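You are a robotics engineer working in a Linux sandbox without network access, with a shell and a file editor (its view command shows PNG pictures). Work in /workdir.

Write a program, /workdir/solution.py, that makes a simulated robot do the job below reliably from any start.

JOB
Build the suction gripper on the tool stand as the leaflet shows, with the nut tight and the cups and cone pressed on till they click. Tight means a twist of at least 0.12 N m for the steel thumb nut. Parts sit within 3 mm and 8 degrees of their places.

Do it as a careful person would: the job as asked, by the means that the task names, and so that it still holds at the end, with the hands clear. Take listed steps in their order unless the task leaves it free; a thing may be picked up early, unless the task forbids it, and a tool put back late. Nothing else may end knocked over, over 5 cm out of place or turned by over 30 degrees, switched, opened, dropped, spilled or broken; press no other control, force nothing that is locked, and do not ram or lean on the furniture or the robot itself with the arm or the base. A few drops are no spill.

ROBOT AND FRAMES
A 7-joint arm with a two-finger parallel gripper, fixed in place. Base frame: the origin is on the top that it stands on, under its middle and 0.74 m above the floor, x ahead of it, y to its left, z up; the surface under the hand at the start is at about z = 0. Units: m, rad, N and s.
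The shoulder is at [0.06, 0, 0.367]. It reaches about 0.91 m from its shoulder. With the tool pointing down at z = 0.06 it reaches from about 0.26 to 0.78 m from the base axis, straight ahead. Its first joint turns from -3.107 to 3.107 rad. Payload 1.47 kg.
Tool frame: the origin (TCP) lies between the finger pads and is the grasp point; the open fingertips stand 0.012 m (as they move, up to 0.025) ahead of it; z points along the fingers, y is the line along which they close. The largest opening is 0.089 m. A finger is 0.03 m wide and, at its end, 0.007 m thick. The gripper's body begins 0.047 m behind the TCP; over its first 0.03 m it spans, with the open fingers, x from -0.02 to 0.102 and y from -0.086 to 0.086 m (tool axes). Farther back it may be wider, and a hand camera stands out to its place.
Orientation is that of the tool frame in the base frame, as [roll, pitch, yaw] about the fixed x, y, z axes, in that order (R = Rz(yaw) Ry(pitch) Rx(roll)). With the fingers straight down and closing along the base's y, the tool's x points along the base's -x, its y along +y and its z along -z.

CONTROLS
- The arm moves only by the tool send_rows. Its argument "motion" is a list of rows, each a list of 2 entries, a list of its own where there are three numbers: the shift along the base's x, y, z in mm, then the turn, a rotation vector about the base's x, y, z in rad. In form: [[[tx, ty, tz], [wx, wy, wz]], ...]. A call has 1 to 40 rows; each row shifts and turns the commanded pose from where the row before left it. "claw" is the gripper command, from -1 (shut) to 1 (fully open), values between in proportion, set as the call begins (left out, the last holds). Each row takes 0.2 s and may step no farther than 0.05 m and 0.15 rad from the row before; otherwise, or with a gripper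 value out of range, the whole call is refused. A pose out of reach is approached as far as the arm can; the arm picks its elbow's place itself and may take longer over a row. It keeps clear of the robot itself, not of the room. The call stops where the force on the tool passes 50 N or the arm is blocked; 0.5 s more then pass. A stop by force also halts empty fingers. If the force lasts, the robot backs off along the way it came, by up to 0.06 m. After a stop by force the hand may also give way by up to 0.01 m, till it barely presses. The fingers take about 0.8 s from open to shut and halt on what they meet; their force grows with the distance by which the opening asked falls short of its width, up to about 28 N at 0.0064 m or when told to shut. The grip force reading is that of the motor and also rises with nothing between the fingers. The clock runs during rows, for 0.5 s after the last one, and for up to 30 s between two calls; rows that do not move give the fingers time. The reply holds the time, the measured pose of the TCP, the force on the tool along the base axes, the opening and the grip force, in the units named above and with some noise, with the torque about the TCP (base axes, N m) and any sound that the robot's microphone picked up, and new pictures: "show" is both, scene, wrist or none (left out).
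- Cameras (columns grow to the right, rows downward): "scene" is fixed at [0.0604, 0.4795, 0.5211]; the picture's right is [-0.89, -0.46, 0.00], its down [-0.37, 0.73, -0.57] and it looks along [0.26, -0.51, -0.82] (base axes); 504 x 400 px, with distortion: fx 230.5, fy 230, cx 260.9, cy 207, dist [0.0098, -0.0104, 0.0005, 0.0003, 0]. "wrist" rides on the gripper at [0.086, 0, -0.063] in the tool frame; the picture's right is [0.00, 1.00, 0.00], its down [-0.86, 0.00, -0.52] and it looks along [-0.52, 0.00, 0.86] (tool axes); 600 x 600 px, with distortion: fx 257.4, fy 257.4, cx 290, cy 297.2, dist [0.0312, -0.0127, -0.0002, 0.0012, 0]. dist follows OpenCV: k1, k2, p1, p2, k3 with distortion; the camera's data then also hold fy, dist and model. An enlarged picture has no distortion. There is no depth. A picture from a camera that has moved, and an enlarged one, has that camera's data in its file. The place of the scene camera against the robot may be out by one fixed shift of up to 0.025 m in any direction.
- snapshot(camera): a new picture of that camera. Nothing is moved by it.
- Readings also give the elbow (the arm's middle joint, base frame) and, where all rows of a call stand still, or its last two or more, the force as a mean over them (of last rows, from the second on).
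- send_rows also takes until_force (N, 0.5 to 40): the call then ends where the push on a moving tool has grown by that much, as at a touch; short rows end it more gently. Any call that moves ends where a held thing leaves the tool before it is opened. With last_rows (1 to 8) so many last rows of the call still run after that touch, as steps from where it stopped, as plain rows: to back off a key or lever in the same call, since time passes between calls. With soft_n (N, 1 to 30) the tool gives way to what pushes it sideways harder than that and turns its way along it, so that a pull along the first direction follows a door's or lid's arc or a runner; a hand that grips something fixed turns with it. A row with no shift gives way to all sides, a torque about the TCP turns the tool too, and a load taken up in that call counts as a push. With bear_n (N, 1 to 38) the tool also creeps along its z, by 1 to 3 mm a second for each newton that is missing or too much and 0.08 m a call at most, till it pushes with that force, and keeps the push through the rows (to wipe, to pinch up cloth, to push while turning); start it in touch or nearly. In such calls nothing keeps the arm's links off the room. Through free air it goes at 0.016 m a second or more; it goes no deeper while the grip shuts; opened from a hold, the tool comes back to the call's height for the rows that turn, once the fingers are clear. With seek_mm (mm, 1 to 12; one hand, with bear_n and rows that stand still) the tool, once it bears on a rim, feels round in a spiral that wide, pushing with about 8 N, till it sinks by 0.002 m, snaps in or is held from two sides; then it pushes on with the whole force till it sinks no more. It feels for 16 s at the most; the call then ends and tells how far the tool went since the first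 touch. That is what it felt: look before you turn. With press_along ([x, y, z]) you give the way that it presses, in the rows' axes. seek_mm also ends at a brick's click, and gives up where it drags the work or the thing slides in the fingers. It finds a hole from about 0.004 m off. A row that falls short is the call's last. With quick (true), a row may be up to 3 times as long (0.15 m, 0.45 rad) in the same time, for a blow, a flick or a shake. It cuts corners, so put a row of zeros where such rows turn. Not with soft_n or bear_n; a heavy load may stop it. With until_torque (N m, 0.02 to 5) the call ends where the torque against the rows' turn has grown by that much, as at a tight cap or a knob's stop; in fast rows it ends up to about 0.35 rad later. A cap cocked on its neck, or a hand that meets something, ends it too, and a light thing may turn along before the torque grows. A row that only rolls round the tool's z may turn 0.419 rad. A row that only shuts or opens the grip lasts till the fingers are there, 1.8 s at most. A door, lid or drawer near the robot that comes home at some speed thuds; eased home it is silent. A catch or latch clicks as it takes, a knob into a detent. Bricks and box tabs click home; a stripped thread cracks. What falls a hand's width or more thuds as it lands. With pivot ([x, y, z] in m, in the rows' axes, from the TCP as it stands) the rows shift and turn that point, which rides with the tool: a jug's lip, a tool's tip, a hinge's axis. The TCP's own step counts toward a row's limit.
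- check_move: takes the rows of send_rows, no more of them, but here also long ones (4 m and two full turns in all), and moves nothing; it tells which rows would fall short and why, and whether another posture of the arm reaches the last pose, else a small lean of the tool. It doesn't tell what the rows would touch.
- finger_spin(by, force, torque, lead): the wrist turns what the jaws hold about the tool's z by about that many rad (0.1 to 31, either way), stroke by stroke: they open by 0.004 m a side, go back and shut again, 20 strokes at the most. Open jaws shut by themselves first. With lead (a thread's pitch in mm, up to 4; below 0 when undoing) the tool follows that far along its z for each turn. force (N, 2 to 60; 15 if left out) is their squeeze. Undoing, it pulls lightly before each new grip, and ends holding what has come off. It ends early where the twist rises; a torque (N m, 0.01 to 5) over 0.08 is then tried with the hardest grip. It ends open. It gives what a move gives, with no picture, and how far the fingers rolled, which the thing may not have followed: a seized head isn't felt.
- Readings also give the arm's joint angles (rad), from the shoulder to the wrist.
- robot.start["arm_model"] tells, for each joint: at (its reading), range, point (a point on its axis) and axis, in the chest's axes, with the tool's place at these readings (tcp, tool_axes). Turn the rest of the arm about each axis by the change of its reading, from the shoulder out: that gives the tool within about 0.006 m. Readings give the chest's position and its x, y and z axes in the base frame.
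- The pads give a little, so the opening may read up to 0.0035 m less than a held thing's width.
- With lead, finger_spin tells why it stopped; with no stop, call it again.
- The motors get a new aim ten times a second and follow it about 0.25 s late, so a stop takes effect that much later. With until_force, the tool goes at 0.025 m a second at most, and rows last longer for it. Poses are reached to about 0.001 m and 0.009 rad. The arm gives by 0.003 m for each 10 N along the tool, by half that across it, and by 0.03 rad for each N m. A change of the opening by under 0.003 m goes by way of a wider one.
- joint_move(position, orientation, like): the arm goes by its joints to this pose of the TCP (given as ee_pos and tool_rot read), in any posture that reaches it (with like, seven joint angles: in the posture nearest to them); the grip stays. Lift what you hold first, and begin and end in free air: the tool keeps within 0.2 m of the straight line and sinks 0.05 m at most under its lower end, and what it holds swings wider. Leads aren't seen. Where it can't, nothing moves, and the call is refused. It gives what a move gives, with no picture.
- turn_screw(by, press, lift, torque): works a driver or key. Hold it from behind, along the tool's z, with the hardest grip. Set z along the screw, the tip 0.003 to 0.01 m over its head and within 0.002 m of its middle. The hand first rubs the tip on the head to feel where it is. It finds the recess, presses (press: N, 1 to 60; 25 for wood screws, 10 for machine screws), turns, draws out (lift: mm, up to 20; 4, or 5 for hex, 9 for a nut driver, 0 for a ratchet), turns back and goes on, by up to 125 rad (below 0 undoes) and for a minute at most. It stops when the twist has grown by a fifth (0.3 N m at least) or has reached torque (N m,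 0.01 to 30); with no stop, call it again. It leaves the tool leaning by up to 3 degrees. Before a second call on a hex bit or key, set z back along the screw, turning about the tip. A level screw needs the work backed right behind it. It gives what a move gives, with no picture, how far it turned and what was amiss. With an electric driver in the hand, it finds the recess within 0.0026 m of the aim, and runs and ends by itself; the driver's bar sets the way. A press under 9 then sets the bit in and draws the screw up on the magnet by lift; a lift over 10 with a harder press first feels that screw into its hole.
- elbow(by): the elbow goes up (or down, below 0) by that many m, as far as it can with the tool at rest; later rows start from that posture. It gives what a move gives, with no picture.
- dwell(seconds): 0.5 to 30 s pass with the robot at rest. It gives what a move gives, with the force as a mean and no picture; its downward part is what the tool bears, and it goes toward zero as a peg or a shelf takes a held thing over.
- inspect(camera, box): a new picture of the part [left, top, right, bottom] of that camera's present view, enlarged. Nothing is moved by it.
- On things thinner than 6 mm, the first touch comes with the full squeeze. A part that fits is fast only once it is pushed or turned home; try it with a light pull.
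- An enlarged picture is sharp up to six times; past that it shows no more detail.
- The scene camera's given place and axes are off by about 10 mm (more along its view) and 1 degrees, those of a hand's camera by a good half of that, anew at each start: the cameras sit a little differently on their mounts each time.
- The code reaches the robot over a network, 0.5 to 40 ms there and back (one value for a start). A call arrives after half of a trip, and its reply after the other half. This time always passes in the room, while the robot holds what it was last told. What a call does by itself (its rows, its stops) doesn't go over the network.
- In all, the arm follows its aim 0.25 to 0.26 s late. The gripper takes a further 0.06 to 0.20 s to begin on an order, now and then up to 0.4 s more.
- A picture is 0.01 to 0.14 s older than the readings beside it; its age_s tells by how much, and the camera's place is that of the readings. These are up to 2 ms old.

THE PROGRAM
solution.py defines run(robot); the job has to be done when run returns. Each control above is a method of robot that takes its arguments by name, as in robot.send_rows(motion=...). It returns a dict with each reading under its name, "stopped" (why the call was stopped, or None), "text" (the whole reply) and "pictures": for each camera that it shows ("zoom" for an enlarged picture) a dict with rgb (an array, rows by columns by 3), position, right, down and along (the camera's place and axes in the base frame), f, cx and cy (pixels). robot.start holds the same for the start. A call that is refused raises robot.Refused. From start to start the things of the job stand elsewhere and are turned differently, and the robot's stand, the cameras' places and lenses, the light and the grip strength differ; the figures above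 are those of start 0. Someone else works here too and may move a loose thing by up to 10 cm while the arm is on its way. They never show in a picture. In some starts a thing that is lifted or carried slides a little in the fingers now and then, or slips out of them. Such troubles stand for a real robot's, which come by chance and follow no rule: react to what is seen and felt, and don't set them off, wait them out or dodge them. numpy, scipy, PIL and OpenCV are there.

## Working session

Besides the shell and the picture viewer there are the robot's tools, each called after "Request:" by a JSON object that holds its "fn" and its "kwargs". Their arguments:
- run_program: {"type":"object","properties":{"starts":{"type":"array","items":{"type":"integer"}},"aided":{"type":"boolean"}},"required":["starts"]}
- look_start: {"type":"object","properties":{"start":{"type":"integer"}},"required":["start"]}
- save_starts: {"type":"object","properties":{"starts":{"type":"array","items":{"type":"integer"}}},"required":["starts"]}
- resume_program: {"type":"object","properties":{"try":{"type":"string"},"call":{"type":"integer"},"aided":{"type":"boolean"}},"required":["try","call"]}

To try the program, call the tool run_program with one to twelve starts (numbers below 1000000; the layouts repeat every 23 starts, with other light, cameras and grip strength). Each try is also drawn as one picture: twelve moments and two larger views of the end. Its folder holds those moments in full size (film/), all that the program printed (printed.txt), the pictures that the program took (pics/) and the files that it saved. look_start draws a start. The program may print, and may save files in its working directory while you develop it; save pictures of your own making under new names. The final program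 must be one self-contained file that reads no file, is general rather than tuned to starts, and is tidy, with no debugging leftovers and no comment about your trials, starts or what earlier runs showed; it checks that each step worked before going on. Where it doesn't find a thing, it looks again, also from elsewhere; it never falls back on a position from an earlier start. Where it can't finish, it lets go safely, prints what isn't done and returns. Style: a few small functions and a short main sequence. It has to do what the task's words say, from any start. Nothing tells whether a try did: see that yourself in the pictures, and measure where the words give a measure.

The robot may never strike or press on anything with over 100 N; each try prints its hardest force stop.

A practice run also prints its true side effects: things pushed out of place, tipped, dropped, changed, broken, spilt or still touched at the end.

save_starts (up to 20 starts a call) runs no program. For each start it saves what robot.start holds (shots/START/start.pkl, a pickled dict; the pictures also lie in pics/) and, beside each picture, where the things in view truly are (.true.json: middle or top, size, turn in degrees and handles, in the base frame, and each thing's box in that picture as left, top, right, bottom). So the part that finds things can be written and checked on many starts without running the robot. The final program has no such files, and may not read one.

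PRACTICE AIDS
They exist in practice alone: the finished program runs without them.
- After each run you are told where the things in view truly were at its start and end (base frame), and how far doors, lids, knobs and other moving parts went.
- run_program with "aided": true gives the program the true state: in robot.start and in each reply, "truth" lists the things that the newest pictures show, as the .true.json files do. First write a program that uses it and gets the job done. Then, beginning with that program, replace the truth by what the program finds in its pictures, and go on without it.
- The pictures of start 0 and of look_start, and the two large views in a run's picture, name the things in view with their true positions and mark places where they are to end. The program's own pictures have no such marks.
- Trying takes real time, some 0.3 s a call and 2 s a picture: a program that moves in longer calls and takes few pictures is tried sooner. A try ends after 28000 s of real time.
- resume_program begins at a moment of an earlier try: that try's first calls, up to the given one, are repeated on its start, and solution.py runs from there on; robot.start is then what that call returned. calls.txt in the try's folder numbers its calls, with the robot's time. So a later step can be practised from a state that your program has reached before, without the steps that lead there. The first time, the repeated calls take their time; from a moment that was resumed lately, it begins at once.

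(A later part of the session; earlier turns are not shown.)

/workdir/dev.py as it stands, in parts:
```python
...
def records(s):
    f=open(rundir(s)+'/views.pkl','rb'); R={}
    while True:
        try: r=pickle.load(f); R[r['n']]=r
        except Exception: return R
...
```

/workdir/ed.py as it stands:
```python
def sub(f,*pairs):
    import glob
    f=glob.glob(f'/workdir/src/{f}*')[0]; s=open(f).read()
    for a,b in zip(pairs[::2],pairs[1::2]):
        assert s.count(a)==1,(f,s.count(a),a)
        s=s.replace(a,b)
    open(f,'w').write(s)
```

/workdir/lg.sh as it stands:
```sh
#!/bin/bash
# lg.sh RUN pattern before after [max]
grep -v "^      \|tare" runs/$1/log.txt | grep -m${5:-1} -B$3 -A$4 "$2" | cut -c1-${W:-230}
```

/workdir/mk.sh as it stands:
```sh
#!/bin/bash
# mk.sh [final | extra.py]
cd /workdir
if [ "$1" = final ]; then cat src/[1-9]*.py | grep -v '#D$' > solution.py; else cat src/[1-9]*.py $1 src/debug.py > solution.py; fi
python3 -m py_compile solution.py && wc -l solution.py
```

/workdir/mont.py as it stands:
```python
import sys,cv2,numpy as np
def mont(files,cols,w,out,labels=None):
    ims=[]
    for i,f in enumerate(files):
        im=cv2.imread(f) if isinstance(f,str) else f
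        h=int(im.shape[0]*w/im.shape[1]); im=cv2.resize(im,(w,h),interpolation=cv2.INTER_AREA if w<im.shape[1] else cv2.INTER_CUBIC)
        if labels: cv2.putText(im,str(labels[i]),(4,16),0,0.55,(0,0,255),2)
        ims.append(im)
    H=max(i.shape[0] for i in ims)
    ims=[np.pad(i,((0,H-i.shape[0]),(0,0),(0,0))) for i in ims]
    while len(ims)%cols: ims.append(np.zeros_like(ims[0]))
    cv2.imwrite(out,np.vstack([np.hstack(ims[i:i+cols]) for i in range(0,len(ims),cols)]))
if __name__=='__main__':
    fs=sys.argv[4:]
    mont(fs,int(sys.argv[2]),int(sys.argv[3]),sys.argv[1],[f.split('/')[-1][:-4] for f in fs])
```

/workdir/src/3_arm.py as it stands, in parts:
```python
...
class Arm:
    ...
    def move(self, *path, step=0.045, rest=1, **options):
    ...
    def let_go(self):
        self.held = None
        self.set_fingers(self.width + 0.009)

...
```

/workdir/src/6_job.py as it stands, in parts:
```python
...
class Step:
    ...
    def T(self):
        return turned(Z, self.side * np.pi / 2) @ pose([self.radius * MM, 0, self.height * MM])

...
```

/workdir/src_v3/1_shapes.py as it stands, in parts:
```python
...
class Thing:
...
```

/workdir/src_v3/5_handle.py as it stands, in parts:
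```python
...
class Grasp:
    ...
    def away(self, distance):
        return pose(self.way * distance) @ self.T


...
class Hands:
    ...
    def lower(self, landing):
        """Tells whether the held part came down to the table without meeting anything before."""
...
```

```bash
cd /workdir && W=250 ./lg.sh 026_start68 "SETBACK" 0 50 1 | tail -36; grep -n "" runs/026_start68/calls.txt | awk -F: '$1>0' | grep -n " 27[2-9]\.\| 28[0-9]\." | cut -c1-200 | head -20
```

```text
  put down adapter(435.0 90.0 35.9 y-1.9 l0.1 s0.00) [ 0.2702  0.3872  0.031  -0.6893 -0.0887 -1.7008] 0.0004
   ! send_rows 417.6 [0.4336, 0.1039, 0.0454] [-0.7  0.5  0.4]  stopped in row 9: the force on the tool changed by as much as was asked; the commanded pose now lies on the row's line, as far along as the tool got
  put down adapter(315.0 90.0 35.9 y4.0 l0.1 s0.00) [ 0.3886  0.272   0.031  -0.6879 -0.0989 -1.7154] 0.0004
   ! send_rows 425.0 [0.3124, 0.1031, 0.0455] [ 1.1 -0.1 -0.1]  stopped in row 9: the force on the tool changed by as much as was asked; the commanded pose now lies on the row's line, as far along as the tool got
   unreachable [-0.0523  0.2567  0.031   0.6871 -0.1043  1.7195] would fall short: row 25, 26, 27, 28, 29, 30, 31, 32 (row 25: joint 6, 7 at its end (1 is at the shoulder); short by 0.005 m and 0.105 rad; another posture of the arm reaches the last p
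  put down adapter(315.0 -0.0 35.9 y-15.4 l0.1 s0.00) [ 0.0523  0.2566  0.031  -0.6876 -0.1009 -1.7184] 0.0004
   ! send_rows 432.0 [0.3156, 0.0135, 0.0456] [0.4 0.4 0.5]  stopped in row 9: the force on the tool changed by as much as was asked; the commanded pose now lies on the row's line, as far along as the tool got
  put down adapter(405.0 -660.0 35.9 y17.7 l0.1 s0.00) [-1.0892  0.7313  0.031   0.0017  0.695   0.0006] 0.0004
   ! send_rows 446.3 [0.4009, -0.6464, 0.0452] [ 0.  -1.3 -0.2]  stopped in row 9: the force on the tool changed by as much as was asked; the commanded pose now lies on the row's line, as far along as the tool got
  put down adapter(75.0 -210.0 35.9 y-120.4 l0.1 s0.00) [-1.4428  0.2165  0.031  -0.6154 -0.323  -2.0561] 0.0004
   ! send_rows 459.8 [0.0891, -0.2148, 0.0455] [-0.5  0.5  0.9]  stopped in row 9: the force on the tool changed by as much as was asked; the commanded pose now lies on the row's line, as far along as the tool got
   unreachable [-1.4956  0.7441  0.031  -0.5896  0.368  -1.0146] would fall short: row 13, 14, 15, 16, 17, 18, 19 (row 13: the arm is stretched; short by 0.015 m and 0.035 rad; another posture of the arm reaches the last pose)
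   unreachable [-1.5049  0.7386  0.031  -0.2297  0.656  -0.3387] would fall short: row 17, 18 (row 17: the arm is stretched; short by 0.012 m and 0.0 rad; another posture of the arm reaches the last pose)
   unreachable [-1.4996  0.7408  0.031  -0.4345  0.5424 -0.6773] would fall short: row 15, 16, 17, 18 (row 15: the arm is stretched; short by 0.016 m and 0.052 rad; another posture of the arm reaches the last pose)
   unreachable [ 0.5265  0.2181  0.031   0.6861 -0.1107  1.7288] would fall short: row 15, 16, 17, 18 (row 15: joint 6, 7 at its end (1 is at the shoulder); short by 0.018 m and 0.332 rad; another posture of the arm reaches the last pose)
   unreachable [ 0.5329  0.2223  0.031   0.6143 -0.3251  2.0557] would fall short: row 15, 16, 17, 18, 19 (row 15: joint 6, 7 at its end (1 is at the shoulder); short by 0.021 m and 0.367 rad; another posture of the arm reaches the last pose)
  put down adapter(105.0 -660.0 36.0 y-44.3 l0.1 s0.00) [-1.4899  0.651   0.031  -0.4368  0.5418 -0.6792] 0.0004
   ! send_rows 472.4 [0.113, -0.6481, 0.0456] [ 0.7 -0.1 -0.1]  stopped in row 9: the force on the tool changed by as much as was asked; the commanded pose now lies on the row's line, as far along as the tool got
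   unreachable [ 0.005   0.3319  0.031   0.6895 -0.0952  1.7073] would fall short: row 21, 22, 23, 24, 25, 26, 27, 28 (row 21: joint 7 at its end (1 is at the shoulder); short by 0.026 m and 0.192 rad; another posture of the arm reaches the last pose
   unreachable [ 0.009   0.3362  0.031   0.6216 -0.3131  2.0366] would fall short: row 18, 19, 20, 21, 22, 23, 24, 25, 26, 27, 28 (row 18: joint 6, 7 at its end (1 is at the shoulder); short by 0.028 m and 0.209 rad; another posture of the arm reache
  put down adapter(390.0 15.0 36.0 y-32.0 l0.1 s0.00) [ 0.0819  0.3362  0.031  -0.6222 -0.3119 -2.0363] 0.0004
   ! send_rows 490.2 [0.394, 0.0272, 0.0457] [-0.3  0.2  1.1]  stopped in row 9: the force on the tool changed by as much as was asked; the commanded pose now lies on the row's line, as far along as the tool got
   unreachable [-1.0875  0.6678  0.031  -0.6794  0.1511 -1.3527] would fall short: row 18, 19, 20, 21, 22, 23 (row 18: the arm is stretched; short by 0.029 m and 0.0 rad; another posture of the arm reaches the last pose)
  put down adapter(360.0 -600.0 36.0 y-2.5 l0.1 s0.00) [-1.1005  0.6581  0.031  -0.2315  0.6564 -0.3398] 0.0004
   ! send_rows 504.7 [0.3611, -0.5899, 0.0456] [0.2 0.1 0.7]  stopped in row 9: the force on the tool changed by as much as was asked; the commanded pose now lies on the row's line, as far along as the tool got
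  put down adapter(435.0 -240.0 36.0 y142.9 l0.1 s0.00) [-0.5993  0.4467  0.031   0.6904 -0.088   1.6969] 0.0004
   ! send_rows 518.3 [0.4286, -0.2541, 0.0456] [-0.7 -0.2  0.3]  stopped in row 9: the force on the tool changed by as much as was asked; the commanded pose now lies on the row's line, as far along as the tool got
  put down adapter(120.0 -270.0 36.0 y-92.9 l0.1 s0.00) [-1.3039  0.2782  0.031  -0.6889 -0.0993 -1.7147] 0.0004
   ! send_rows 535.9 [0.1339, -0.2691, 0.0456] [2.  0.6 0.4]  stopped in row 9: the force on the tool changed by as much as was asked; the commanded pose now lies on the row's line, as far along as the tool got
  put down adapter(435.0 -165.0 36.0 y56.3 l0.1 s0.00) [-0.4145  0.3962  0.031   0.0007  0.696   0.0003] 0.0004
   ! send_rows 548.0 [0.4216, -0.1596, 0.0457] [-0.3  0.3  0.2]  stopped in row 9: the force on the tool changed by as much as was asked; the commanded pose now lies on the row's line, as far along as the tool got
  put down adapter(435.0 90.0 36.0 y93.5 l0.1 s0.00) [0.2355 0.3722 0.031  0.0007 0.696  0.0003] 0.0004
   ! send_rows 558.2 [0.4232, 0.0874, 0.0456] [-0.8 -0.4  0.2]  stopped in row 9: the force on the tool changed by as much as was asked; the commanded pose now lies on the row's line, as far along as the tool got
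  put down adapter(315.0 90.0 36.0 y4.0 l0.1 s0.00) [ 0.3886  0.272   0.031  -0.6888 -0.1001 -1.7158] 0.0004
   ! send_rows 567.6 [0.3107, 0.1025, 0.0457] [-0.5 -0.1  0.6]  stopped in row 9: the force on the tool changed by as much as was asked; the commanded pose now lies on the row's line, as far along as the tool got
   elbow 0.06591544526946977 [-2.227, 0.302, 2.283, 2.876, -0.379, 0.604, 0.19]
169:169:169 272.5 s send_rows
170:170:170 272.5 s inspect
171:171:171 274.0 s send_rows
172:172:172 275.8 s send_rows
173:173:173 276.7 s send_rows
174:174:174 277.6 s send_rows
175:175:175 279.5 s send_rows
176:176:176 281.2 s send_rows
177:177:177 281.4 s check_move
178:178:178 286.1 s send_rows
179:179:179 287.9 s send_rows
180:180:180 289.2 s send_rows
181:181:181 289.4 s check_move
```

```bash
cd /workdir && W=200 ./lg.sh 026_start68 "pic 35 " 4 12 1; ls runs/026_start68/film; python3 - <<'E'
from dev import *
R=records('026_start68')
for n in (34,35,36): print([ (t['centre'],t['tilt']) for t in R[n]['truth'] if 'adapter' in t['name']])
E
```

```text
   joint [-1.397  -0.1455  0.0595  1.525   1.5335  0.3335 -1.179 ] [-1.318, -0.145, -0.005, 1.524, 1.517, 0.321, -1.175]
   joint [-1.3812 -0.0727  0.0297  1.3125  0.7668  1.0667 -0.5895] [-1.328, -0.079, -0.017, 1.323, 0.766, 1.056, -0.595]
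   joint [-1.3654  0.      0.      1.1     0.      1.8     0.    ] [-1.325, 0.002, -0.044, 1.098, 0.002, 1.803, -0.005]
   elbow 0.06117112891292054 [-0.169, -0.475, 0.414, 2.464, 0.202, 1.122, -0.164]
   [pic 35 t=756 real=968 q=[-0.2, -0.5, 0.4, 2.5, 0.2, 1.1, -0.2]]
  turned up adapter(424.7 67.0 35.0 y65.4 l0.0 s0.73)
STEP Step(kind='adapter', entry=45, release=34, height=34, push=6, radius=0, side=0)
   [pic 36 t=762 real=977 q=[-0.4, 0.0, 0.6, 2.6, -0.0, 0.6, 0.9]]
   [pic 37 t=767 real=982 q=[-0.4, 0.0, 0.6, 2.6, -0.0, 0.6, -0.8]]
  study [0.4247 0.067  0.035 ] [adapter(424.2 67.3 35.5 y67.2 l0.0 s0.74), adapter(424.2 67.3 35.5 y67.2 l0.0 s0.74)]
     -> [adapter(424.2 67.3 35.5 y67.2 l0.0 s0.74)]
   [pic 38 t=772 real=989 q=[-0.3, 0.3, 0.4, 2.6, -0.3, 0.3, 0.3]]
  grip adapter(424.2 67.3 35.5 y67.2 l0.0 s0.74) adapter(424.6 66.8 35.5 y66.3 l0.0 s0.70) [ 0.1827  0.3704  0.0288  0.      0.     -0.0565] [0. 0. 1.] [-0.      0.     -0.0067] ([0.424, 0.067, 0.036]
   [pic 39 t=791 real=1008 q=[-1.0, 0.3, -0.1, 2.5, 0.0, 0.4, -0.1]]
    held adapter(243.4 -362.5 100.8 y0.3 l0.6 s0.00) firm [-0.5 0.1 0.0 | -0.0 0.1 -0.4] 0.68 slid [-1.2 0.0 0.1 | -0.1 1.6 0.1] 0.70  true [-0.6 0.1 -0.2] tilt 1
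    base stand(245.3 -362.5 22.5 y0.2 l0.0 s0.00) [-0.2 0.3 -0.2 | 0.0 0.0 -0.2] 0.74
   [pic 40 t=794 real=1012 q=[-1.0, 0.3, -0.1, 2.5, 0.0, 0.3, -0.1]]
00_0s.png
01_54s.png
02_118s.png
03_191s.png
04_305s.png
05_481s.png
06_671s.png
07_919s.png
08_1217s.png
09_1498s.png
10_1752s.png
11_2096s.png
[([0.36, -0.777, 0.036], 0)]
[([0.424, 0.067, 0.036], 0)]
[([0.424, 0.067, 0.036], 0)]
```

```bash
cd /workdir && cat > e5.py <<'E'
from ed import sub
sub('5','''        """Sets the held part down, leaning as at T, on the first spot that proves free. Returns it there."""
        arm, table, held = self.arm, self.table, self.arm.held
''','''        """Sets the held part down, leaning as at T, on the first spot that proves free. Returns it there.

        An early touch means that the spot is taken or, if it repeats, that the part has sunk in the fingers.
        """
        arm, table, held, sunk = self.arm, self.table, self.arm.held, 0.0
''','''                if self.lower(landing):
                    arm.let_go()
                    table.parts.append(Thing(held.kind, landing.T @ held.T))
                arm.move(landing.away(0.06), step=0.015)
                if not arm.held:
                    return table.parts[-1]
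''','''                early = self.lower(landing)
                if early < sunk + 0.008 or not arm.held:
                    arm.let_go()
                    table.parts.append(Thing(held.kind, landing.T @ held.T))
                arm.move(landing.away(0.06), step=0.015)
                if not arm.held:
                    return table.parts[-1]
                sunk = early
''','''        """Tells whether the held part came down to the table without meeting anything before."""''',
'''        """Brings the held part down till it touches. Returns how far above the landing that was."""''',
'''        return self.arm.T[2, 3] < landing.T[2, 3] + 0.008 or not self.arm.held''','''        return self.arm.T[2, 3] - landing.T[2, 3]''')
E
python3 e5.py; cat x2.py
```

```text
# ---- practice only: drop carried parts at random
_hover, _travel, _D = Fitter.hover, Arm.travel, dict(on=False, seen=set(), rng=None)
def hover(self, step):
    if _D['rng'] is None: _D['rng'] = np.random.default_rng(int(abs(self.table.lens.mount[0, 3]) * 1e7))
    _D['on'] = step not in _D['seen'] and _D['rng'].random() < (0.5 if step.kind not in ('adapter', 'cross') else 0.3); _D['seen'].add(step)
    try: _hover(self, step)
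    finally: _D['on'] = False
def travel(self, path, **o):
    if _D['on']:
        _D['on'] = False
        _travel(self, path[:_D['rng'].integers(1, len(path) * 2 // 3 + 1)], **o)
        note('DROP', self.held.kind, self.T[:3, 3]); self.set_fingers(self.width + 0.006); self.set_fingers(0); self.set_fingers(0)
    _travel(self, path, **o)
Fitter.hover, Arm.travel = hover, travel
```

```bash
cd /workdir && sed -i 's|len(path) \* 2 // 3 + 1|len(path)|; s|(0.5 if step.kind not in (.adapter., .cross.) else 0.3)|(0.25 if step.kind not in ("adapter", "cross", "manifold") else 0.4)|' x2.py && grep -n "0.25\|integers" x2.py && ./mk.sh x2.py
```

```text
6:    _D['on'] = step not in _D['seen'] and _D['rng'].random() < (0.25 if step.kind not in ("adapter", "cross", "manifold") else 0.4); _D['seen'].add(step)
12:        _travel(self, path[:_D['rng'].integers(1, len(path))], **o)
1653 solution.py
```

Request:
{"fn": "run_program", "kwargs": {"starts": [69,72,76,79,83,87,89,85], "aided": true}}

```text
start 69: the program ran to its end; ended at 2095 s after 1367 calls; force stops 0; side effects: none; picture: runs/027_start69/film.png
truly, at the start (base frame, m): wrist adapter middle [0.475, 0.331, 0.036], turned 120.0 degrees; gripper cross middle [0.561, 0.177, 0.025], turned -84.0 degrees; vacuum manifold middle [0.667, 0.335, 0.007], turned -11.0 degrees; filter sleeve middle [0.033, 0.426, 0.013], turned -150.0 degrees; air bridge middle [0.23, 0.418, 0.014], turned -163.0 degrees; filter sleeve middle [0.434, 0.088, 0.013], turned 82.0 degrees; air bridge middle [0.261, 0.35, 0.014], turned 152.0 degrees; filter sleeve middle [-0.057, 0.228, 0.013], turned 163.0 degrees; air bridge middle [-0.057, 0.371, 0.014], turned 88.0 degrees; filter sleeve middle [0.082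, 0.311, 0.013], turned -78.0 degrees; air bridge middle [0.319, 0.375, 0.014], turned -152.0 degrees; steel thumb nut middle [0.489, 0.42, 0.007], turned 135.0 degrees; centring cone middle [0.653, 0.402, 0.014], turned 76.0 degrees; suction cup middle [0.319, 0.124, 0.015], turned 22.0 degrees; suction cup middle [0.405, 0.196, 0.025], turned -153.0 degrees; suction cup middle [0.397, 0.27, 0.025], turned 177.0 degrees
truly, at the end (base frame, m): wrist adapter middle [0.363, 0.245, 0.07], turned 90.0 degrees; gripper cross middle [0.363, 0.246, 0.081], turned -90.0 degrees; vacuum manifold middle [0.363, 0.245, 0.073], turned 0.0 degrees; filter sleeve middle [0.284, 0.246, 0.079], turned 171.0 degrees; air bridge middle [0.363, 0.21, 0.082], turned -90.0 degrees; filter sleeve middle [0.363, 0.167, 0.079], turned 63.0 degrees; air bridge middle [0.327, 0.246, 0.082], turned 0.0 degrees; filter sleeve middle [0.363, 0.324, 0.079], turned 125.0 degrees; air bridge middle [0.363, 0.281, 0.082], turned 90.0 degrees; filter sleeve middle [0.442, 0.246, 0.079], turned -126.0 degrees; air bridge middle [0.399, 0.246, 0.082], turned -180.0 degrees; steel thumb nut middle [0.363, 0.245, 0.086], turned 120.0 degrees; centring cone middle [0.363, 0.245, 0.108], turned 89.0 degrees; suction cup middle [0.442, 0.246, 0.108], turned 32.0 degrees; suction cup middle [0.363, 0.167, 0.108], turned -46.0 degrees; suction cup middle [0.284, 0.245, 0.108], turned -169.0 degrees
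Setback: the part slipped out of the fingers
Setback: the part slipped out of the fingers
Setback: the part slipped out of the fingers
Setback: the part slipped out of the fingers
The suction gripper is built.

start 72: the program ran to its end; ended at 2026 s after 1344 calls; force stops 0; side effects: none; picture: runs/027_start72/film.png
truly, at the start (base frame, m): wrist adapter middle [0.573, -0.138, 0.036], turned 162.0 degrees; gripper cross middle [0.408, -0.214, 0.025], turned 36.0 degrees; vacuum manifold middle [0.675, -0.093, 0.007], turned -79.0 degrees; filter sleeve middle [0.338, 0.295, 0.013], turned -43.0 degrees; air bridge middle [0.448, -0.006, 0.014], turned 162.0 degrees; filter sleeve middle [0.197, 0.219, 0.013], turned 102.0 degrees; air bridge middle [0.52, 0.04, 0.014], turned 30.0 degrees; filter sleeve middle [0.367, 0.094, 0.013], turned 45.0 degrees; air bridge middle [0.308, 0.322, 0.014], turned 74.0 degrees; filter sleeve middle [0.178, 0.329, 0.013], turned 52.0 degrees; air bridge middle [0.404, 0.242, 0.014], turned -43.0 degrees; steel thumb nut middle [0.567, 0.011, 0.007], turned 8.0 degrees; suction cup middle [0.25, 0.014, 0.015], turned 118.0 degrees; suction cup middle [0.081, 0.335, 0.015], turned -154.0 degrees; suction cup middle [0.468, 0.11, 0.015], turned 57.0 degrees; suction cup middle [0.41, 0.079, 0.015], turned -110.0 degrees
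truly, at the end (base frame, m): wrist adapter middle [0.359, -0.012, 0.07], turned 135.0 degrees; gripper cross middle [0.359, -0.012, 0.081], turned 45.0 degrees; vacuum manifold middle [0.359, -0.013, 0.073], turned -45.0 degrees; filter sleeve middle [0.304, -0.069, 0.079], turned -98.0 degrees; air bridge middle [0.385, 0.013, 0.082], turned -135.0 degrees; filter sleeve middle [0.416, -0.068, 0.079], turned 54.0 degrees; air bridge middle [0.334, -0.038, 0.082], turned 46.0 degrees; filter sleeve middle [0.415, 0.044, 0.079], turned 52.0 degrees; air bridge middle [0.385, -0.038, 0.082], turned -45.0 degrees; filter sleeve middle [0.303, 0.043, 0.079], turned -1.0 degrees; air bridge middle [0.334, 0.013, 0.082], turned -44.0 degrees; steel thumb nut middle [0.359, -0.012, 0.086], turned 8.0 degrees; centring cone middle [0.359, -0.012, 0.108], turned -110.0 degrees; suction cup middle [0.304, -0.069, 0.108], turned 90.0 degrees; suction cup middle [0.416, -0.068, 0.108], turned 110.0 degrees; suction cup middle [0.415, 0.044, 0.108], turned 44.0 degrees
Setback: the part slipped out of the fingers
Setback: the part slipped out of the fingers
Setback: the part slipped out of the fingers
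Setback: the part slipped out of the fingers
Setback: the part slipped out of the fingers
Setback: the part slipped out of the fingers
The suction gripper is built.

start 76: the program ran to its end; ended at 2050 s after 1374 calls; force stops 0; side effects: none; picture: runs/027_start76/film.png
truly, at the start (base frame, m): wrist adapter middle [0.389, -0.43, 0.036], turned 169.0 degrees; gripper cross middle [0.175, -0.541, 0.025], turned 23.0 degrees; vacuum manifold middle [0.349, -0.59, 0.007], turned -92.0 degrees; filter sleeve middle [0.113, -0.388, 0.013], turned -110.0 degrees; air bridge middle [0.452, -0.258, 0.014], turned -74.0 degrees; filter sleeve middle [0.184, -0.182, 0.023], turned -39.0 degrees; air bridge middle [0.296, -0.141, 0.014], turned -115.0 degrees; filter sleeve middle [0.276, -0.248, 0.013], turned -77.0 degrees; air bridge middle [0.287, -0.055, 0.014], turned -40.0 degrees; filter sleeve middle [0.326, -0.266, 0.013], turned -52.0 degrees; air bridge middle [0.365, -0.225, 0.014], turned -167.0 degrees; steel thumb nut middle [0.355, -0.703, 0.007], turned 88.0 degrees; centring cone middle [0.353, -0.757, 0.014], turned -93.0 degrees; suction cup middle [0.361, -0.313, 0.015], turned -108.0 degrees; suction cup middle [0.09, -0.31, 0.015], turned 34.0 degrees; suction cup middle [0.337, 0.046, 0.015], turned 22.0 degrees
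truly, at the end (base frame, m): wrist adapter middle [0.245, -0.363, 0.07], turned -180.0 degrees; gripper cross middle [0.245, -0.363, 0.081], turned 91.0 degrees; vacuum manifold middle [0.245, -0.363, 0.073], turned -90.0 degrees; filter sleeve middle [0.243, -0.284, 0.079], turned -59.0 degrees; air bridge middle [0.209, -0.363, 0.082], turned 1.0 degrees; filter sleeve middle [0.246, -0.442, 0.079], turned -71.0 degrees; air bridge middle [0.28, -0.363, 0.082], turned 1.0 degrees; filter sleeve middle [0.323, -0.362, 0.079], turned -138.0 degrees; air bridge middle [0.244, -0.327, 0.082], turned -89.0 degrees; filter sleeve middle [0.166, -0.364, 0.079], turned -84.0 degrees; air bridge middle [0.245, -0.399, 0.082], turned -89.0 degrees; steel thumb nut middle [0.245, -0.363, 0.086], turned 84.0 degrees; centring cone middle [0.245, -0.363, 0.108], turned -7.0 degrees; suction cup middle [0.324, -0.362, 0.108], turned -83.0 degrees; suction cup middle [0.166, -0.364, 0.108], turned 49.0 degrees; suction cup middle [0.243, -0.284, 0.108], turned -45.0 degrees
Setback: the part slipped out of the fingers
Setback: the part slipped out of the fingers
Setback: the part slipped out of the fingers
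Setback: the part slipped out of the fingers
Setback: the part slipped out of the fingers
Setback: the part slipped out of the fingers
The suction gripper is built.

start 79: the program ran to its end; ended at 2107 s after 1450 calls; force stops 0; side effects: none; picture: runs/027_start79/film.png
truly, at the start (base frame, m): wrist adapter middle [0.41, -0.313, 0.036], turned -138.0 degrees; gripper cross middle [0.175, -0.569, 0.025], turned -150.0 degrees; vacuum manifold middle [0.36, -0.618, 0.007], turned 95.0 degrees; filter sleeve middle [0.176, -0.273, 0.013], turned -91.0 degrees; air bridge middle [0.306, -0.102, 0.014], turned -108.0 degrees; filter sleeve middle [0.159, -0.395, 0.013], turned -8.0 degrees; air bridge middle [0.414, -0.492, 0.014], turned 143.0 degrees; filter sleeve middle [0.077, -0.418, 0.013], turned 162.0 degrees; air bridge middle [0.278, -0.312, 0.014], turned -72.0 degrees; filter sleeve middle [0.416, -0.14, 0.013], turned 156.0 degrees; air bridge middle [0.196, 0.037, 0.014], turned 139.0 degrees; steel thumb nut middle [0.269, -0.777, 0.007], turned -162.0 degrees; centring cone middle [0.349, -0.531, 0.014], turned 125.0 degrees; suction cup middle [0.289, -0.218, 0.015], turned 113.0 degrees; suction cup middle [0.439, -0.043, 0.015], turned -48.0 degrees; suction cup middle [0.461, -0.16, 0.015], turned 157.0 degrees
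truly, at the end (base frame, m): wrist adapter middle [0.245, -0.413, 0.07], turned -180.0 degrees; gripper cross middle [0.245, -0.413, 0.081], turned -89.0 degrees; vacuum manifold middle [0.245, -0.413, 0.073], turned 91.0 degrees; filter sleeve middle [0.324, -0.411, 0.079], turned -158.0 degrees; air bridge middle [0.244, -0.377, 0.082], turned -89.0 degrees; filter sleeve middle [0.243, -0.334, 0.079], turned 8.0 degrees; air bridge middle [0.209, -0.414, 0.082], turned -179.0 degrees; filter sleeve middle [0.166, -0.415, 0.079], turned 174.0 degrees; air bridge middle [0.281, -0.412, 0.082], turned 1.0 degrees; filter sleeve middle [0.247, -0.491, 0.079], turned 118.0 degrees; air bridge middle [0.246, -0.449, 0.082], turned 91.0 degrees; steel thumb nut middle [0.245, -0.413, 0.086], turned -178.0 degrees; centring cone middle [0.245, -0.413, 0.108], turned -175.0 degrees; suction cup middle [0.324, -0.411, 0.108], turned 95.0 degrees; suction cup middle [0.247, -0.492, 0.108], turned 102.0 degrees; suction cup middle [0.166, -0.414, 0.108], turned 98.0 degrees
Setback: the part slipped out of the fingers
Setback: the part slipped out of the fingers
Setback: the part slipped out of the fingers
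Setback: the part slipped out of the fingers
Setback: the part slipped out of the fingers
Setback: the part slipped out of the fingers
Setback: the part slipped out of the fingers
The suction gripper is built.

start 83: the program ran to its end; ended at 804 s after 439 calls; force stops 0; side effects: none; picture: runs/027_start83/film.png
truly, at the start (base frame, m): wrist adapter middle [0.352, -0.606, 0.036], turned 78.0 degrees; gripper cross middle [0.187, -0.704, 0.025], turned -74.0 degrees; vacuum manifold middle [0.119, -0.471, 0.007], turned 128.0 degrees; filter sleeve middle [0.299, -0.011, 0.013], turned -166.0 degrees; air bridge middle [0.407, -0.31, 0.014], turned -12.0 degrees; filter sleeve middle [0.24, -0.534, 0.013], turned -42.0 degrees; air bridge middle [0.44, -0.419, 0.014], turned 12.0 degrees; filter sleeve middle [0.354, -0.303, 0.013], turned -59.0 degrees; air bridge middle [0.304, -0.214, 0.014], turned 94.0 degrees; filter sleeve middle [0.417, -0.116, 0.013], turned 95.0 degrees; air bridge middle [0.448, -0.179, 0.014], turned -29.0 degrees; steel thumb nut middle [0.442, -0.683, 0.007], turned 153.0 degrees; centring cone middle [0.37, -0.736, 0.014], turned 4.0 degrees; suction cup middle [0.131, -0.314, 0.015], turned -166.0 degrees; suction cup middle [0.163, -0.014, 0.015], turned 155.0 degrees; suction cup middle [0.343, -0.011, 0.015], turned 157.0 degrees
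truly, at the end (base frame, m): wrist adapter middle [0.245, -0.413, 0.07], turned 89.0 degrees; gripper cross middle [0.245, -0.413, 0.081], turned -1.0 degrees; vacuum manifold middle [0.245, -0.413, 0.073], turned -91.0 degrees; filter sleeve middle [0.299, -0.011, 0.013], turned -166.0 degrees; air bridge middle [0.407, -0.31, 0.014], turned -12.0 degrees; filter sleeve middle [0.24, -0.534, 0.013], turned -42.0 degrees; air bridge middle [0.44, -0.419, 0.014], turned 12.0 degrees; filter sleeve middle [0.354, -0.303, 0.013], turned -59.0 degrees; air bridge middle [0.304, -0.214, 0.014], turned 94.0 degrees; filter sleeve middle [0.417, -0.116, 0.013], turned 95.0 degrees; air bridge middle [0.448, -0.179, 0.014], turned -29.0 degrees; steel thumb nut middle [0.12, -0.53, 0.012], turned -174.0 degrees; centring cone middle [0.37, -0.736, 0.014], turned 4.0 degrees; suction cup middle [0.131, -0.314, 0.015], turned -166.0 degrees; suction cup middle [0.163, -0.014, 0.015], turned 155.0 degrees; suction cup middle [0.343, -0.011, 0.015], turned 157.0 degrees
Setback: the part slipped out of the fingers
Setback: the part slipped out of the fingers
Setback: there is no room to put the nut down
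Setback: no place to look from
Setback: no nut was found
Setback: no nut was found
Setback: no nut was found
Setback: no nut was found
Not fitted: nut, bridge, bridge, bridge, bridge, sleeve, sleeve, sleeve, sleeve, cup, cup, cup, cup, cone

start 87: the program ran to its end; ended at 2809 s after 1850 calls; force stops 0; side effects: none; picture: runs/027_start87/film.png
truly, at the start (base frame, m): wrist adapter middle [0.742, -0.213, 0.036], turned 94.0 degrees; gripper cross middle [0.524, -0.197, 0.025], turned -28.0 degrees; vacuum manifold middle [0.643, -0.065, 0.007], turned -141.0 degrees; filter sleeve middle [0.219, 0.235, 0.013], turned -5.0 degrees; air bridge middle [0.373, 0.058, 0.014], turned 171.0 degrees; filter sleeve middle [0.53, 0.058, 0.013], turned 161.0 degrees; air bridge middle [0.255, 0.316, 0.014], turned 9.0 degrees; filter sleeve middle [0.347, -0.035, 0.013], turned -104.0 degrees; air bridge middle [0.287, -0.133, 0.014], turned 40.0 degrees; filter sleeve middle [0.321, 0.305, 0.013], turned -52.0 degrees; air bridge middle [0.475, 0.12, 0.014], turned 131.0 degrees; steel thumb nut middle [0.471, 0.013, 0.007], turned -147.0 degrees; centring cone middle [0.625, -0.311, 0.014], turned 87.0 degrees; suction cup middle [0.242, -0.069, 0.015], turned 42.0 degrees; suction cup middle [0.308, -0.059, 0.015], turned -142.0 degrees; suction cup middle [0.431, 0.079, 0.015], turned -86.0 degrees
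truly, at the end (base frame, m): wrist adapter middle [0.43, -0.083, 0.07], turned 137.0 degrees; gripper cross middle [0.43, -0.083, 0.081], turned -42.0 degrees; vacuum manifold middle [0.43, -0.083, 0.073], turned -133.0 degrees; filter sleeve middle [0.371, -0.03, 0.079], turned -58.0 degrees; air bridge middle [0.454, -0.057, 0.082], turned -132.0 degrees; filter sleeve middle [0.376, -0.141, 0.079], turned 125.0 degrees; air bridge middle [0.456, -0.108, 0.082], turned -42.0 degrees; filter sleeve middle [0.483, -0.025, 0.079], turned -106.0 degrees; air bridge middle [0.405, -0.11, 0.082], turned 48.0 degrees; filter sleeve middle [0.488, -0.137, 0.079], turned -116.0 degrees; air bridge middle [0.403, -0.059, 0.082], turned 138.0 degrees; steel thumb nut middle [0.43, -0.083, 0.086], turned -105.0 degrees; centring cone middle [0.479, -0.14, 0.136], turned 108.0 degrees; suction cup middle [0.483, -0.025, 0.108], turned 57.0 degrees; suction cup middle [0.371, -0.03, 0.108], turned -151.0 degrees; suction cup middle [0.488, -0.137, 0.108], turned -88.0 degrees
Setback: the adapter is no longer where it was
Setback: the part slipped out of the fingers
Setback: the part slipped out of the fingers
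Setback: the part slipped out of the fingers
Setback: the part slipped out of the fingers
Setback: no cone was found
Setback: no cone was found
Setback: no cone was found
Setback: no cone was found
Setback: no cone was found
Not fitted: cone

start 89: the program ran to its end; ended at 1637 s after 1075 calls; force stops 0; side effects: none; picture: runs/027_start89/film.png
truly, at the start (base frame, m): wrist adapter middle [0.468, 0.317, 0.036], turned -105.0 degrees; gripper cross middle [0.634, 0.276, 0.025], turned 167.0 degrees; vacuum manifold middle [0.317, 0.398, 0.007], turned 21.0 degrees; filter sleeve middle [0.313, 0.195, 0.023], turned 9.0 degrees; air bridge middle [0.443, 0.432, 0.014], turned -39.0 degrees; filter sleeve middle [0.09, 0.293, 0.013], turned 8.0 degrees; air bridge middle [0.106, 0.462, 0.014], turned -84.0 degrees; filter sleeve middle [0.391, 0.194, 0.023], turned -37.0 degrees; air bridge middle [-0.05, 0.29, 0.014], turned -41.0 degrees; filter sleeve middle [0.375, 0.14, 0.013], turned 45.0 degrees; air bridge middle [0.272, 0.176, 0.014], turned 110.0 degrees; steel thumb nut middle [0.579, 0.432, 0.007], turned -131.0 degrees; centring cone middle [0.648, 0.449, 0.014], turned -17.0 degrees; suction cup middle [0.273, 0.324, 0.015], turned 168.0 degrees; suction cup middle [0.3, 0.029, 0.015], turned -98.0 degrees; suction cup middle [0.14, 0.295, 0.015], turned 129.0 degrees
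truly, at the end (base frame, m): wrist adapter middle [0.363, 0.245, 0.07], turned -90.0 degrees; gripper cross middle [0.363, 0.246, 0.081], turned 180.0 degrees; vacuum manifold middle [0.363, 0.245, 0.073], turned 0.0 degrees; filter sleeve middle [0.364, 0.325, 0.079], turned 9.0 degrees; air bridge middle [0.327, 0.246, 0.082], turned -1.0 degrees; filter sleeve middle [0.362, 0.166, 0.079], turned -49.0 degrees; air bridge middle [0.363, 0.281, 0.082], turned -91.0 degrees; filter sleeve middle [0.284, 0.246, 0.079], turned -32.0 degrees; air bridge middle [0.362, 0.21, 0.082], turned 89.0 degrees; filter sleeve middle [0.442, 0.245, 0.079], turned 122.0 degrees; air bridge middle [0.399, 0.245, 0.082], turned -1.0 degrees; steel thumb nut middle [0.363, 0.245, 0.086], turned -129.0 degrees; centring cone middle [0.363, 0.245, 0.108], turned -8.0 degrees; suction cup middle [0.442, 0.245, 0.108], turned 147.0 degrees; suction cup middle [0.284, 0.246, 0.108], turned -142.0 degrees; suction cup middle [0.363, 0.325, 0.108], turned 105.0 degrees
Setback: the adapter is no longer where it was
Setback: the part slipped out of the fingers
The suction gripper is built.

start 85: the program ran to its end; ended at 2619 s after 1711 calls; force stops 0; side effects: none; picture: runs/027_start85/film.png
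truly, at the start (base frame, m): wrist adapter middle [0.389, 0.161, 0.036], turned 164.0 degrees; gripper cross middle [0.479, -0.23, 0.025], turned 26.0 degrees; vacuum manifold middle [0.496, 0.05, 0.007], turned 112.0 degrees; filter sleeve middle [0.034, 0.304, 0.013], turned -47.0 degrees; air bridge middle [0.279, -0.145, 0.014], turned -20.0 degrees; filter sleeve middle [0.255, -0.016, 0.013], turned 3.0 degrees; air bridge middle [0.282, 0.136, 0.014], turned 161.0 degrees; filter sleeve middle [0.137, 0.387, 0.013], turned -31.0 degrees; air bridge middle [0.326, 0.294, 0.014], turned -77.0 degrees; filter sleeve middle [0.26, 0.359, 0.013], turned 114.0 degrees; air bridge middle [0.137, 0.326, 0.014], turned -101.0 degrees; steel thumb nut middle [0.736, -0.114, 0.007], turned -71.0 degrees; centring cone middle [0.595, -0.031, 0.014], turned 170.0 degrees; suction cup middle [0.271, 0.046, 0.015], turned -53.0 degrees; suction cup middle [0.457, 0.121, 0.015], turned -37.0 degrees; suction cup middle [0.363, -0.115, 0.015], turned -27.0 degrees
truly, at the end (base frame, m): wrist adapter middle [0.359, -0.012, 0.07], turned 134.0 degrees; gripper cross middle [0.359, -0.012, 0.081], turned 43.0 degrees; vacuum manifold middle [0.359, -0.012, 0.073], turned 134.0 degrees; filter sleeve middle [0.304, 0.045, 0.079], turned -135.0 degrees; air bridge middle [0.385, 0.012, 0.082], turned 43.0 degrees; filter sleeve middle [0.416, 0.042, 0.079], turned 15.0 degrees; air bridge middle [0.333, -0.037, 0.082], turned -137.0 degrees; filter sleeve middle [0.413, -0.069, 0.079], turned -111.0 degrees; air bridge middle [0.334, 0.014, 0.082], turned 133.0 degrees; filter sleeve middle [0.302, -0.067, 0.079], turned 40.0 degrees; air bridge middle [0.384, -0.039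, 0.082], turned 133.0 degrees; steel thumb nut middle [0.359, -0.012, 0.086], turned -69.0 degrees; centring cone middle [0.359, -0.012, 0.108], turned 165.0 degrees; suction cup middle [0.305, 0.045, 0.108], turned 160.0 degrees; suction cup middle [0.416, 0.042, 0.108], turned -49.0 degrees; suction cup middle [0.413, -0.07, 0.108], turned 47.0 degrees
Setback: the fingers missed the cup
Setback: the part slipped out of the fingers
Setback: the part slipped out of the fingers
Setback: the part slipped out of the fingers
Setback: the part slipped out of the fingers
Setback: the part slipped out of the fingers
Setback: the part slipped out of the fingers
Setback: the part slipped out of the fingers
Setback: the part slipped out of the fingers
Setback: the part slipped out of the fingers
Setback: the part slipped out of the fingers
Setback: the part slipped out of the fingers
Setback: the part slipped out of the fingers
Setback: the part slipped out of the fingers
The suction gripper is built.
```

```bash
cd /workdir && cat mk.sh && ./mk.sh && wc -l src/*.py solution.py && W=250 ./lg.sh 027_start83 "SETBACK there is no room" 15 30
```

```text
#!/bin/bash
# mk.sh [final | extra.py]
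cd /workdir
if [ "$1" = final ]; then cat src/[1-9]*.py | grep -v '#D$' > solution.py; else cat src/[1-9]*.py $1 src/debug.py > solution.py; fi
python3 -m py_compile solution.py && wc -l solution.py
1638 solution.py
   235 src/1_shapes.py
   302 src/2_vision.py
   262 src/3_arm.py
   238 src/4_table.py
   294 src/5_handle.py
   279 src/6_job.py
    28 src/debug.py
  1638 solution.py
  3276 total
    base build(244.9 -412.5 70.0 y-0.7 l0.0 s0.00) [-0.3 -0.0 0.1 | 0.0 0.0 -0.1] 0.64
   [pic 71 t=489 real=583 q=[-1.4, 0.4, 0.3, 2.3, -0.2, 0.5, -0.1]]
    held manifold(245.3 -412.8 90.6 y89.0 l0.3 s0.00) firm [0.0 -0.0 -0.0 | -0.0 -0.1 -0.0] 0.88 slid [0.2 -0.0 -0.1 | -0.0 -0.1 -0.0] 0.88  true [-0.0 0.4 -0.4] tilt 0
    base build(244.9 -412.5 70.0 y-0.7 l0.0 s0.00) [-0.1 -0.2 0.2 | 0.0 0.0 -0.1] 0.42
   [pic 72 t=518 real=606 q=[-1.4, 0.2, 0.4, 2.1, -0.1, 0.9, -0.8]]
   [pic 73 t=522 real=608 q=[-1.4, 0.1, 0.1, 2.1, -0.0, 0.9, 0.8]]
    base build(244.9 -412.5 70.0 y-0.7 l0.0 s0.00) [-0.1 -0.1 0.5 | 0.0 0.0 -0.4] 0.64
  sight manifold ['[0.1 -0.3 0.6 | -0.2 -0.0 0.1] 0.88', '[0.1 -0.3 0.6 | -0.2 -0.0 0.1] 0.88'] [0.2 -0.4 0.5] tilt 0
STEP Step(kind='nut', entry=105, release=87, height=79, push=4, radius=0, side=0)
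   [pic 74 t=525 real=611 q=[-1.2, 1.1, 0.2, 0.9, -0.2, 0.8, 0.9]]
   [pic 75 t=530 real=613 q=[-1.3, 1.0, 0.4, 1.4, -0.7, 0.4, -0.4]]
  study [ 0.4422 -0.6824  0.0068] [nut(442.5 -682.5 7.0 y3.4 l0.0 s0.68), nut(442.5 -682.5 7.0 y8.1 l0.0 s0.68)]
     -> [nut(442.5 -682.5 7.0 y3.4 l0.0 s0.68)]
   [pic 76 t=534 real=617 q=[-1.2, 1.2, 0.3, 1.0, -0.4, 0.6, 0.1]]
  grip nut(442.5 -682.5 7.0 y3.4 l0.0 s0.68) nut(442.2 -682.7 7.0 y3.5 l0.0 s0.75) [-1.0608  0.7739  0.031   0.028   0.383   0.0729] [0. 0. 1.] [-0.0011 -0.      0.0254] ([0.442, -0.683, 0.007], 153.0, 0)
SETBACK there is no room to put the nut down
   ! send_rows 547.3 [0.4381, -0.6761, 0.0905] [ 0.1  -0.47  1.25]  stopped in row 1: the held thing left the tool; the commanded pose is now the measured one
   [pic 77 t=550 real=626 q=[-1.3, 0.7, 0.4, 1.2, -0.3, 1.1, 0.1]]
  turned up nut(403.6 -701.2 6.8 y1.9 l0.0 s0.74)
STEP Step(kind='nut', entry=105, release=87, height=79, push=4, radius=0, side=0)
   [pic 78 t=556 real=630 q=[-1.3, 1.2, 0.4, 0.8, -0.5, 0.9, -0.7]]
   [pic 79 t=560 real=633 q=[-1.2, 1.1, 0.2, 0.9, -0.2, 0.8, 0.9]]
  study [ 0.4036 -0.7012  0.0068] [cone(369.9 -736.2 13.4 y9.0 l0.0 s0.91), cone(369.9 -736.2 13.4 y-2.2 l0.0 s0.91), nut(403.1 -701.2 7.0 y5.6 l180.0 s0.67), nut(404.0 -700.9 7.0 y6.1 l0.0 s0.53), nut(404.0 -700.9 7.0 y4.8 l0.0 s0.52), sleeve(369.8 
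     -> [cone(369.9 -736.2 13.4 y9.0 l0.0 s0.91), nut(403.1 -701.2 7.0 y5.6 l180.0 s0.67)]
   [pic 80 t=566 real=638 q=[-1.2, 1.1, 0.1, 1.3, -0.6, 0.0, 0.5]]
  grip nut(403.1 -701.2 7.0 y5.6 l180.0 s0.67) nut(403.0 -700.8 7.0 y5.6 l180.0 s0.71) [-1.1156  0.7745  0.0324 -0.006   0.6981 -0.0087] [0. 0. 1.] [-0.0116  0.      0.0234] ([0.403, -0.701, 0.007], 74.0, 180)
  put down nut(120.0 -645.0 17.2 y74.8 l108.9 s0.00) [-1.4446  0.6535  0.0315 -0.5232 -0.1474  1.2994] 0.003909921753023441
   [pic 81 t=593 real=655 q=[-1.7, 0.9, 0.4, 1.2, -0.3, 1.0, -0.7]]
   [pic 82 t=598 real=658 q=[-1.5, 0.9, 0.0, 1.3, -0.0, 1.0, 0.9]]
  study [ 0.12   -0.645   0.0172] [nut(111.0 -644.0 7.0 y2.3 l180.0 s0.73), nut(111.0 -644.2 7.0 y2.7 l0.0 s0.45)]
     -> [nut(111.0 -644.0 7.0 y2.3 l180.0 s0.73)]
   [pic 83 t=606 real=666 q=[-1.2, 0.9, -0.4, 2.1, -0.2, -0.7, 0.4]]
  grip nut(111.0 -644.0 7.0 y2.3 l180.0 s0.73) nut(111.1 -643.8 7.0 y2.2 l180.0 s0.73) [-1.4911  0.6357  0.031  -0.0351  0.872  -0.0402] [0. 0. 1.] [-0.0118  0.      0.0233] ([0.111, -0.644, 0.007], 137.0, 180)
  put down nut(120.0 -525.0 13.7 y6.3 l108.9 s0.00) [-1.4571  0.5481  0.0313 -0.0035 -0.3666  0.0007] 0.0004
   ! send_rows 624.7 [0.1217, -0.5449, 0.0314] [ 0.   -0.37  1.55]  stopped in row 6: the force on the tool changed by as much as was asked; the commanded pose now lies on the row's line, as far along as the tool got
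   [pic 84 t=631 real=681 q=[-1.9, 0.6, 0.5, 1.9, -0.4, 0.8, -0.6]]
   [pic 85 t=635 real=683 q=[-1.6, 0.5, 0.1, 1.9, -0.1, 0.7, 0.9]]
  study [ 0.12   -0.525   0.0137] []
     -> []
   [pic 86 t=640 real=689 q=[-1.7, 0.3, 0.3, 1.7, -0.1, 1.2, 0.1]]
   [pic 87 t=644 real=693 q=[-1.7, 0.4, 0.6, 1.7, -0.3, 1.0, -1.0]]
   [pic 88 t=656 real=699 q=[-1.6, 0.8, -0.1, 1.0, 0.0, 1.6, 1.2]]
  turned up nut(-34.1 -460.5 15.2 y77.9 l86.0 s0.65)
     -> []
SETBACK no place to look from
STEP Step(kind='nut', entry=105, release=87, height=79, push=4, radius=0, side=0)
```

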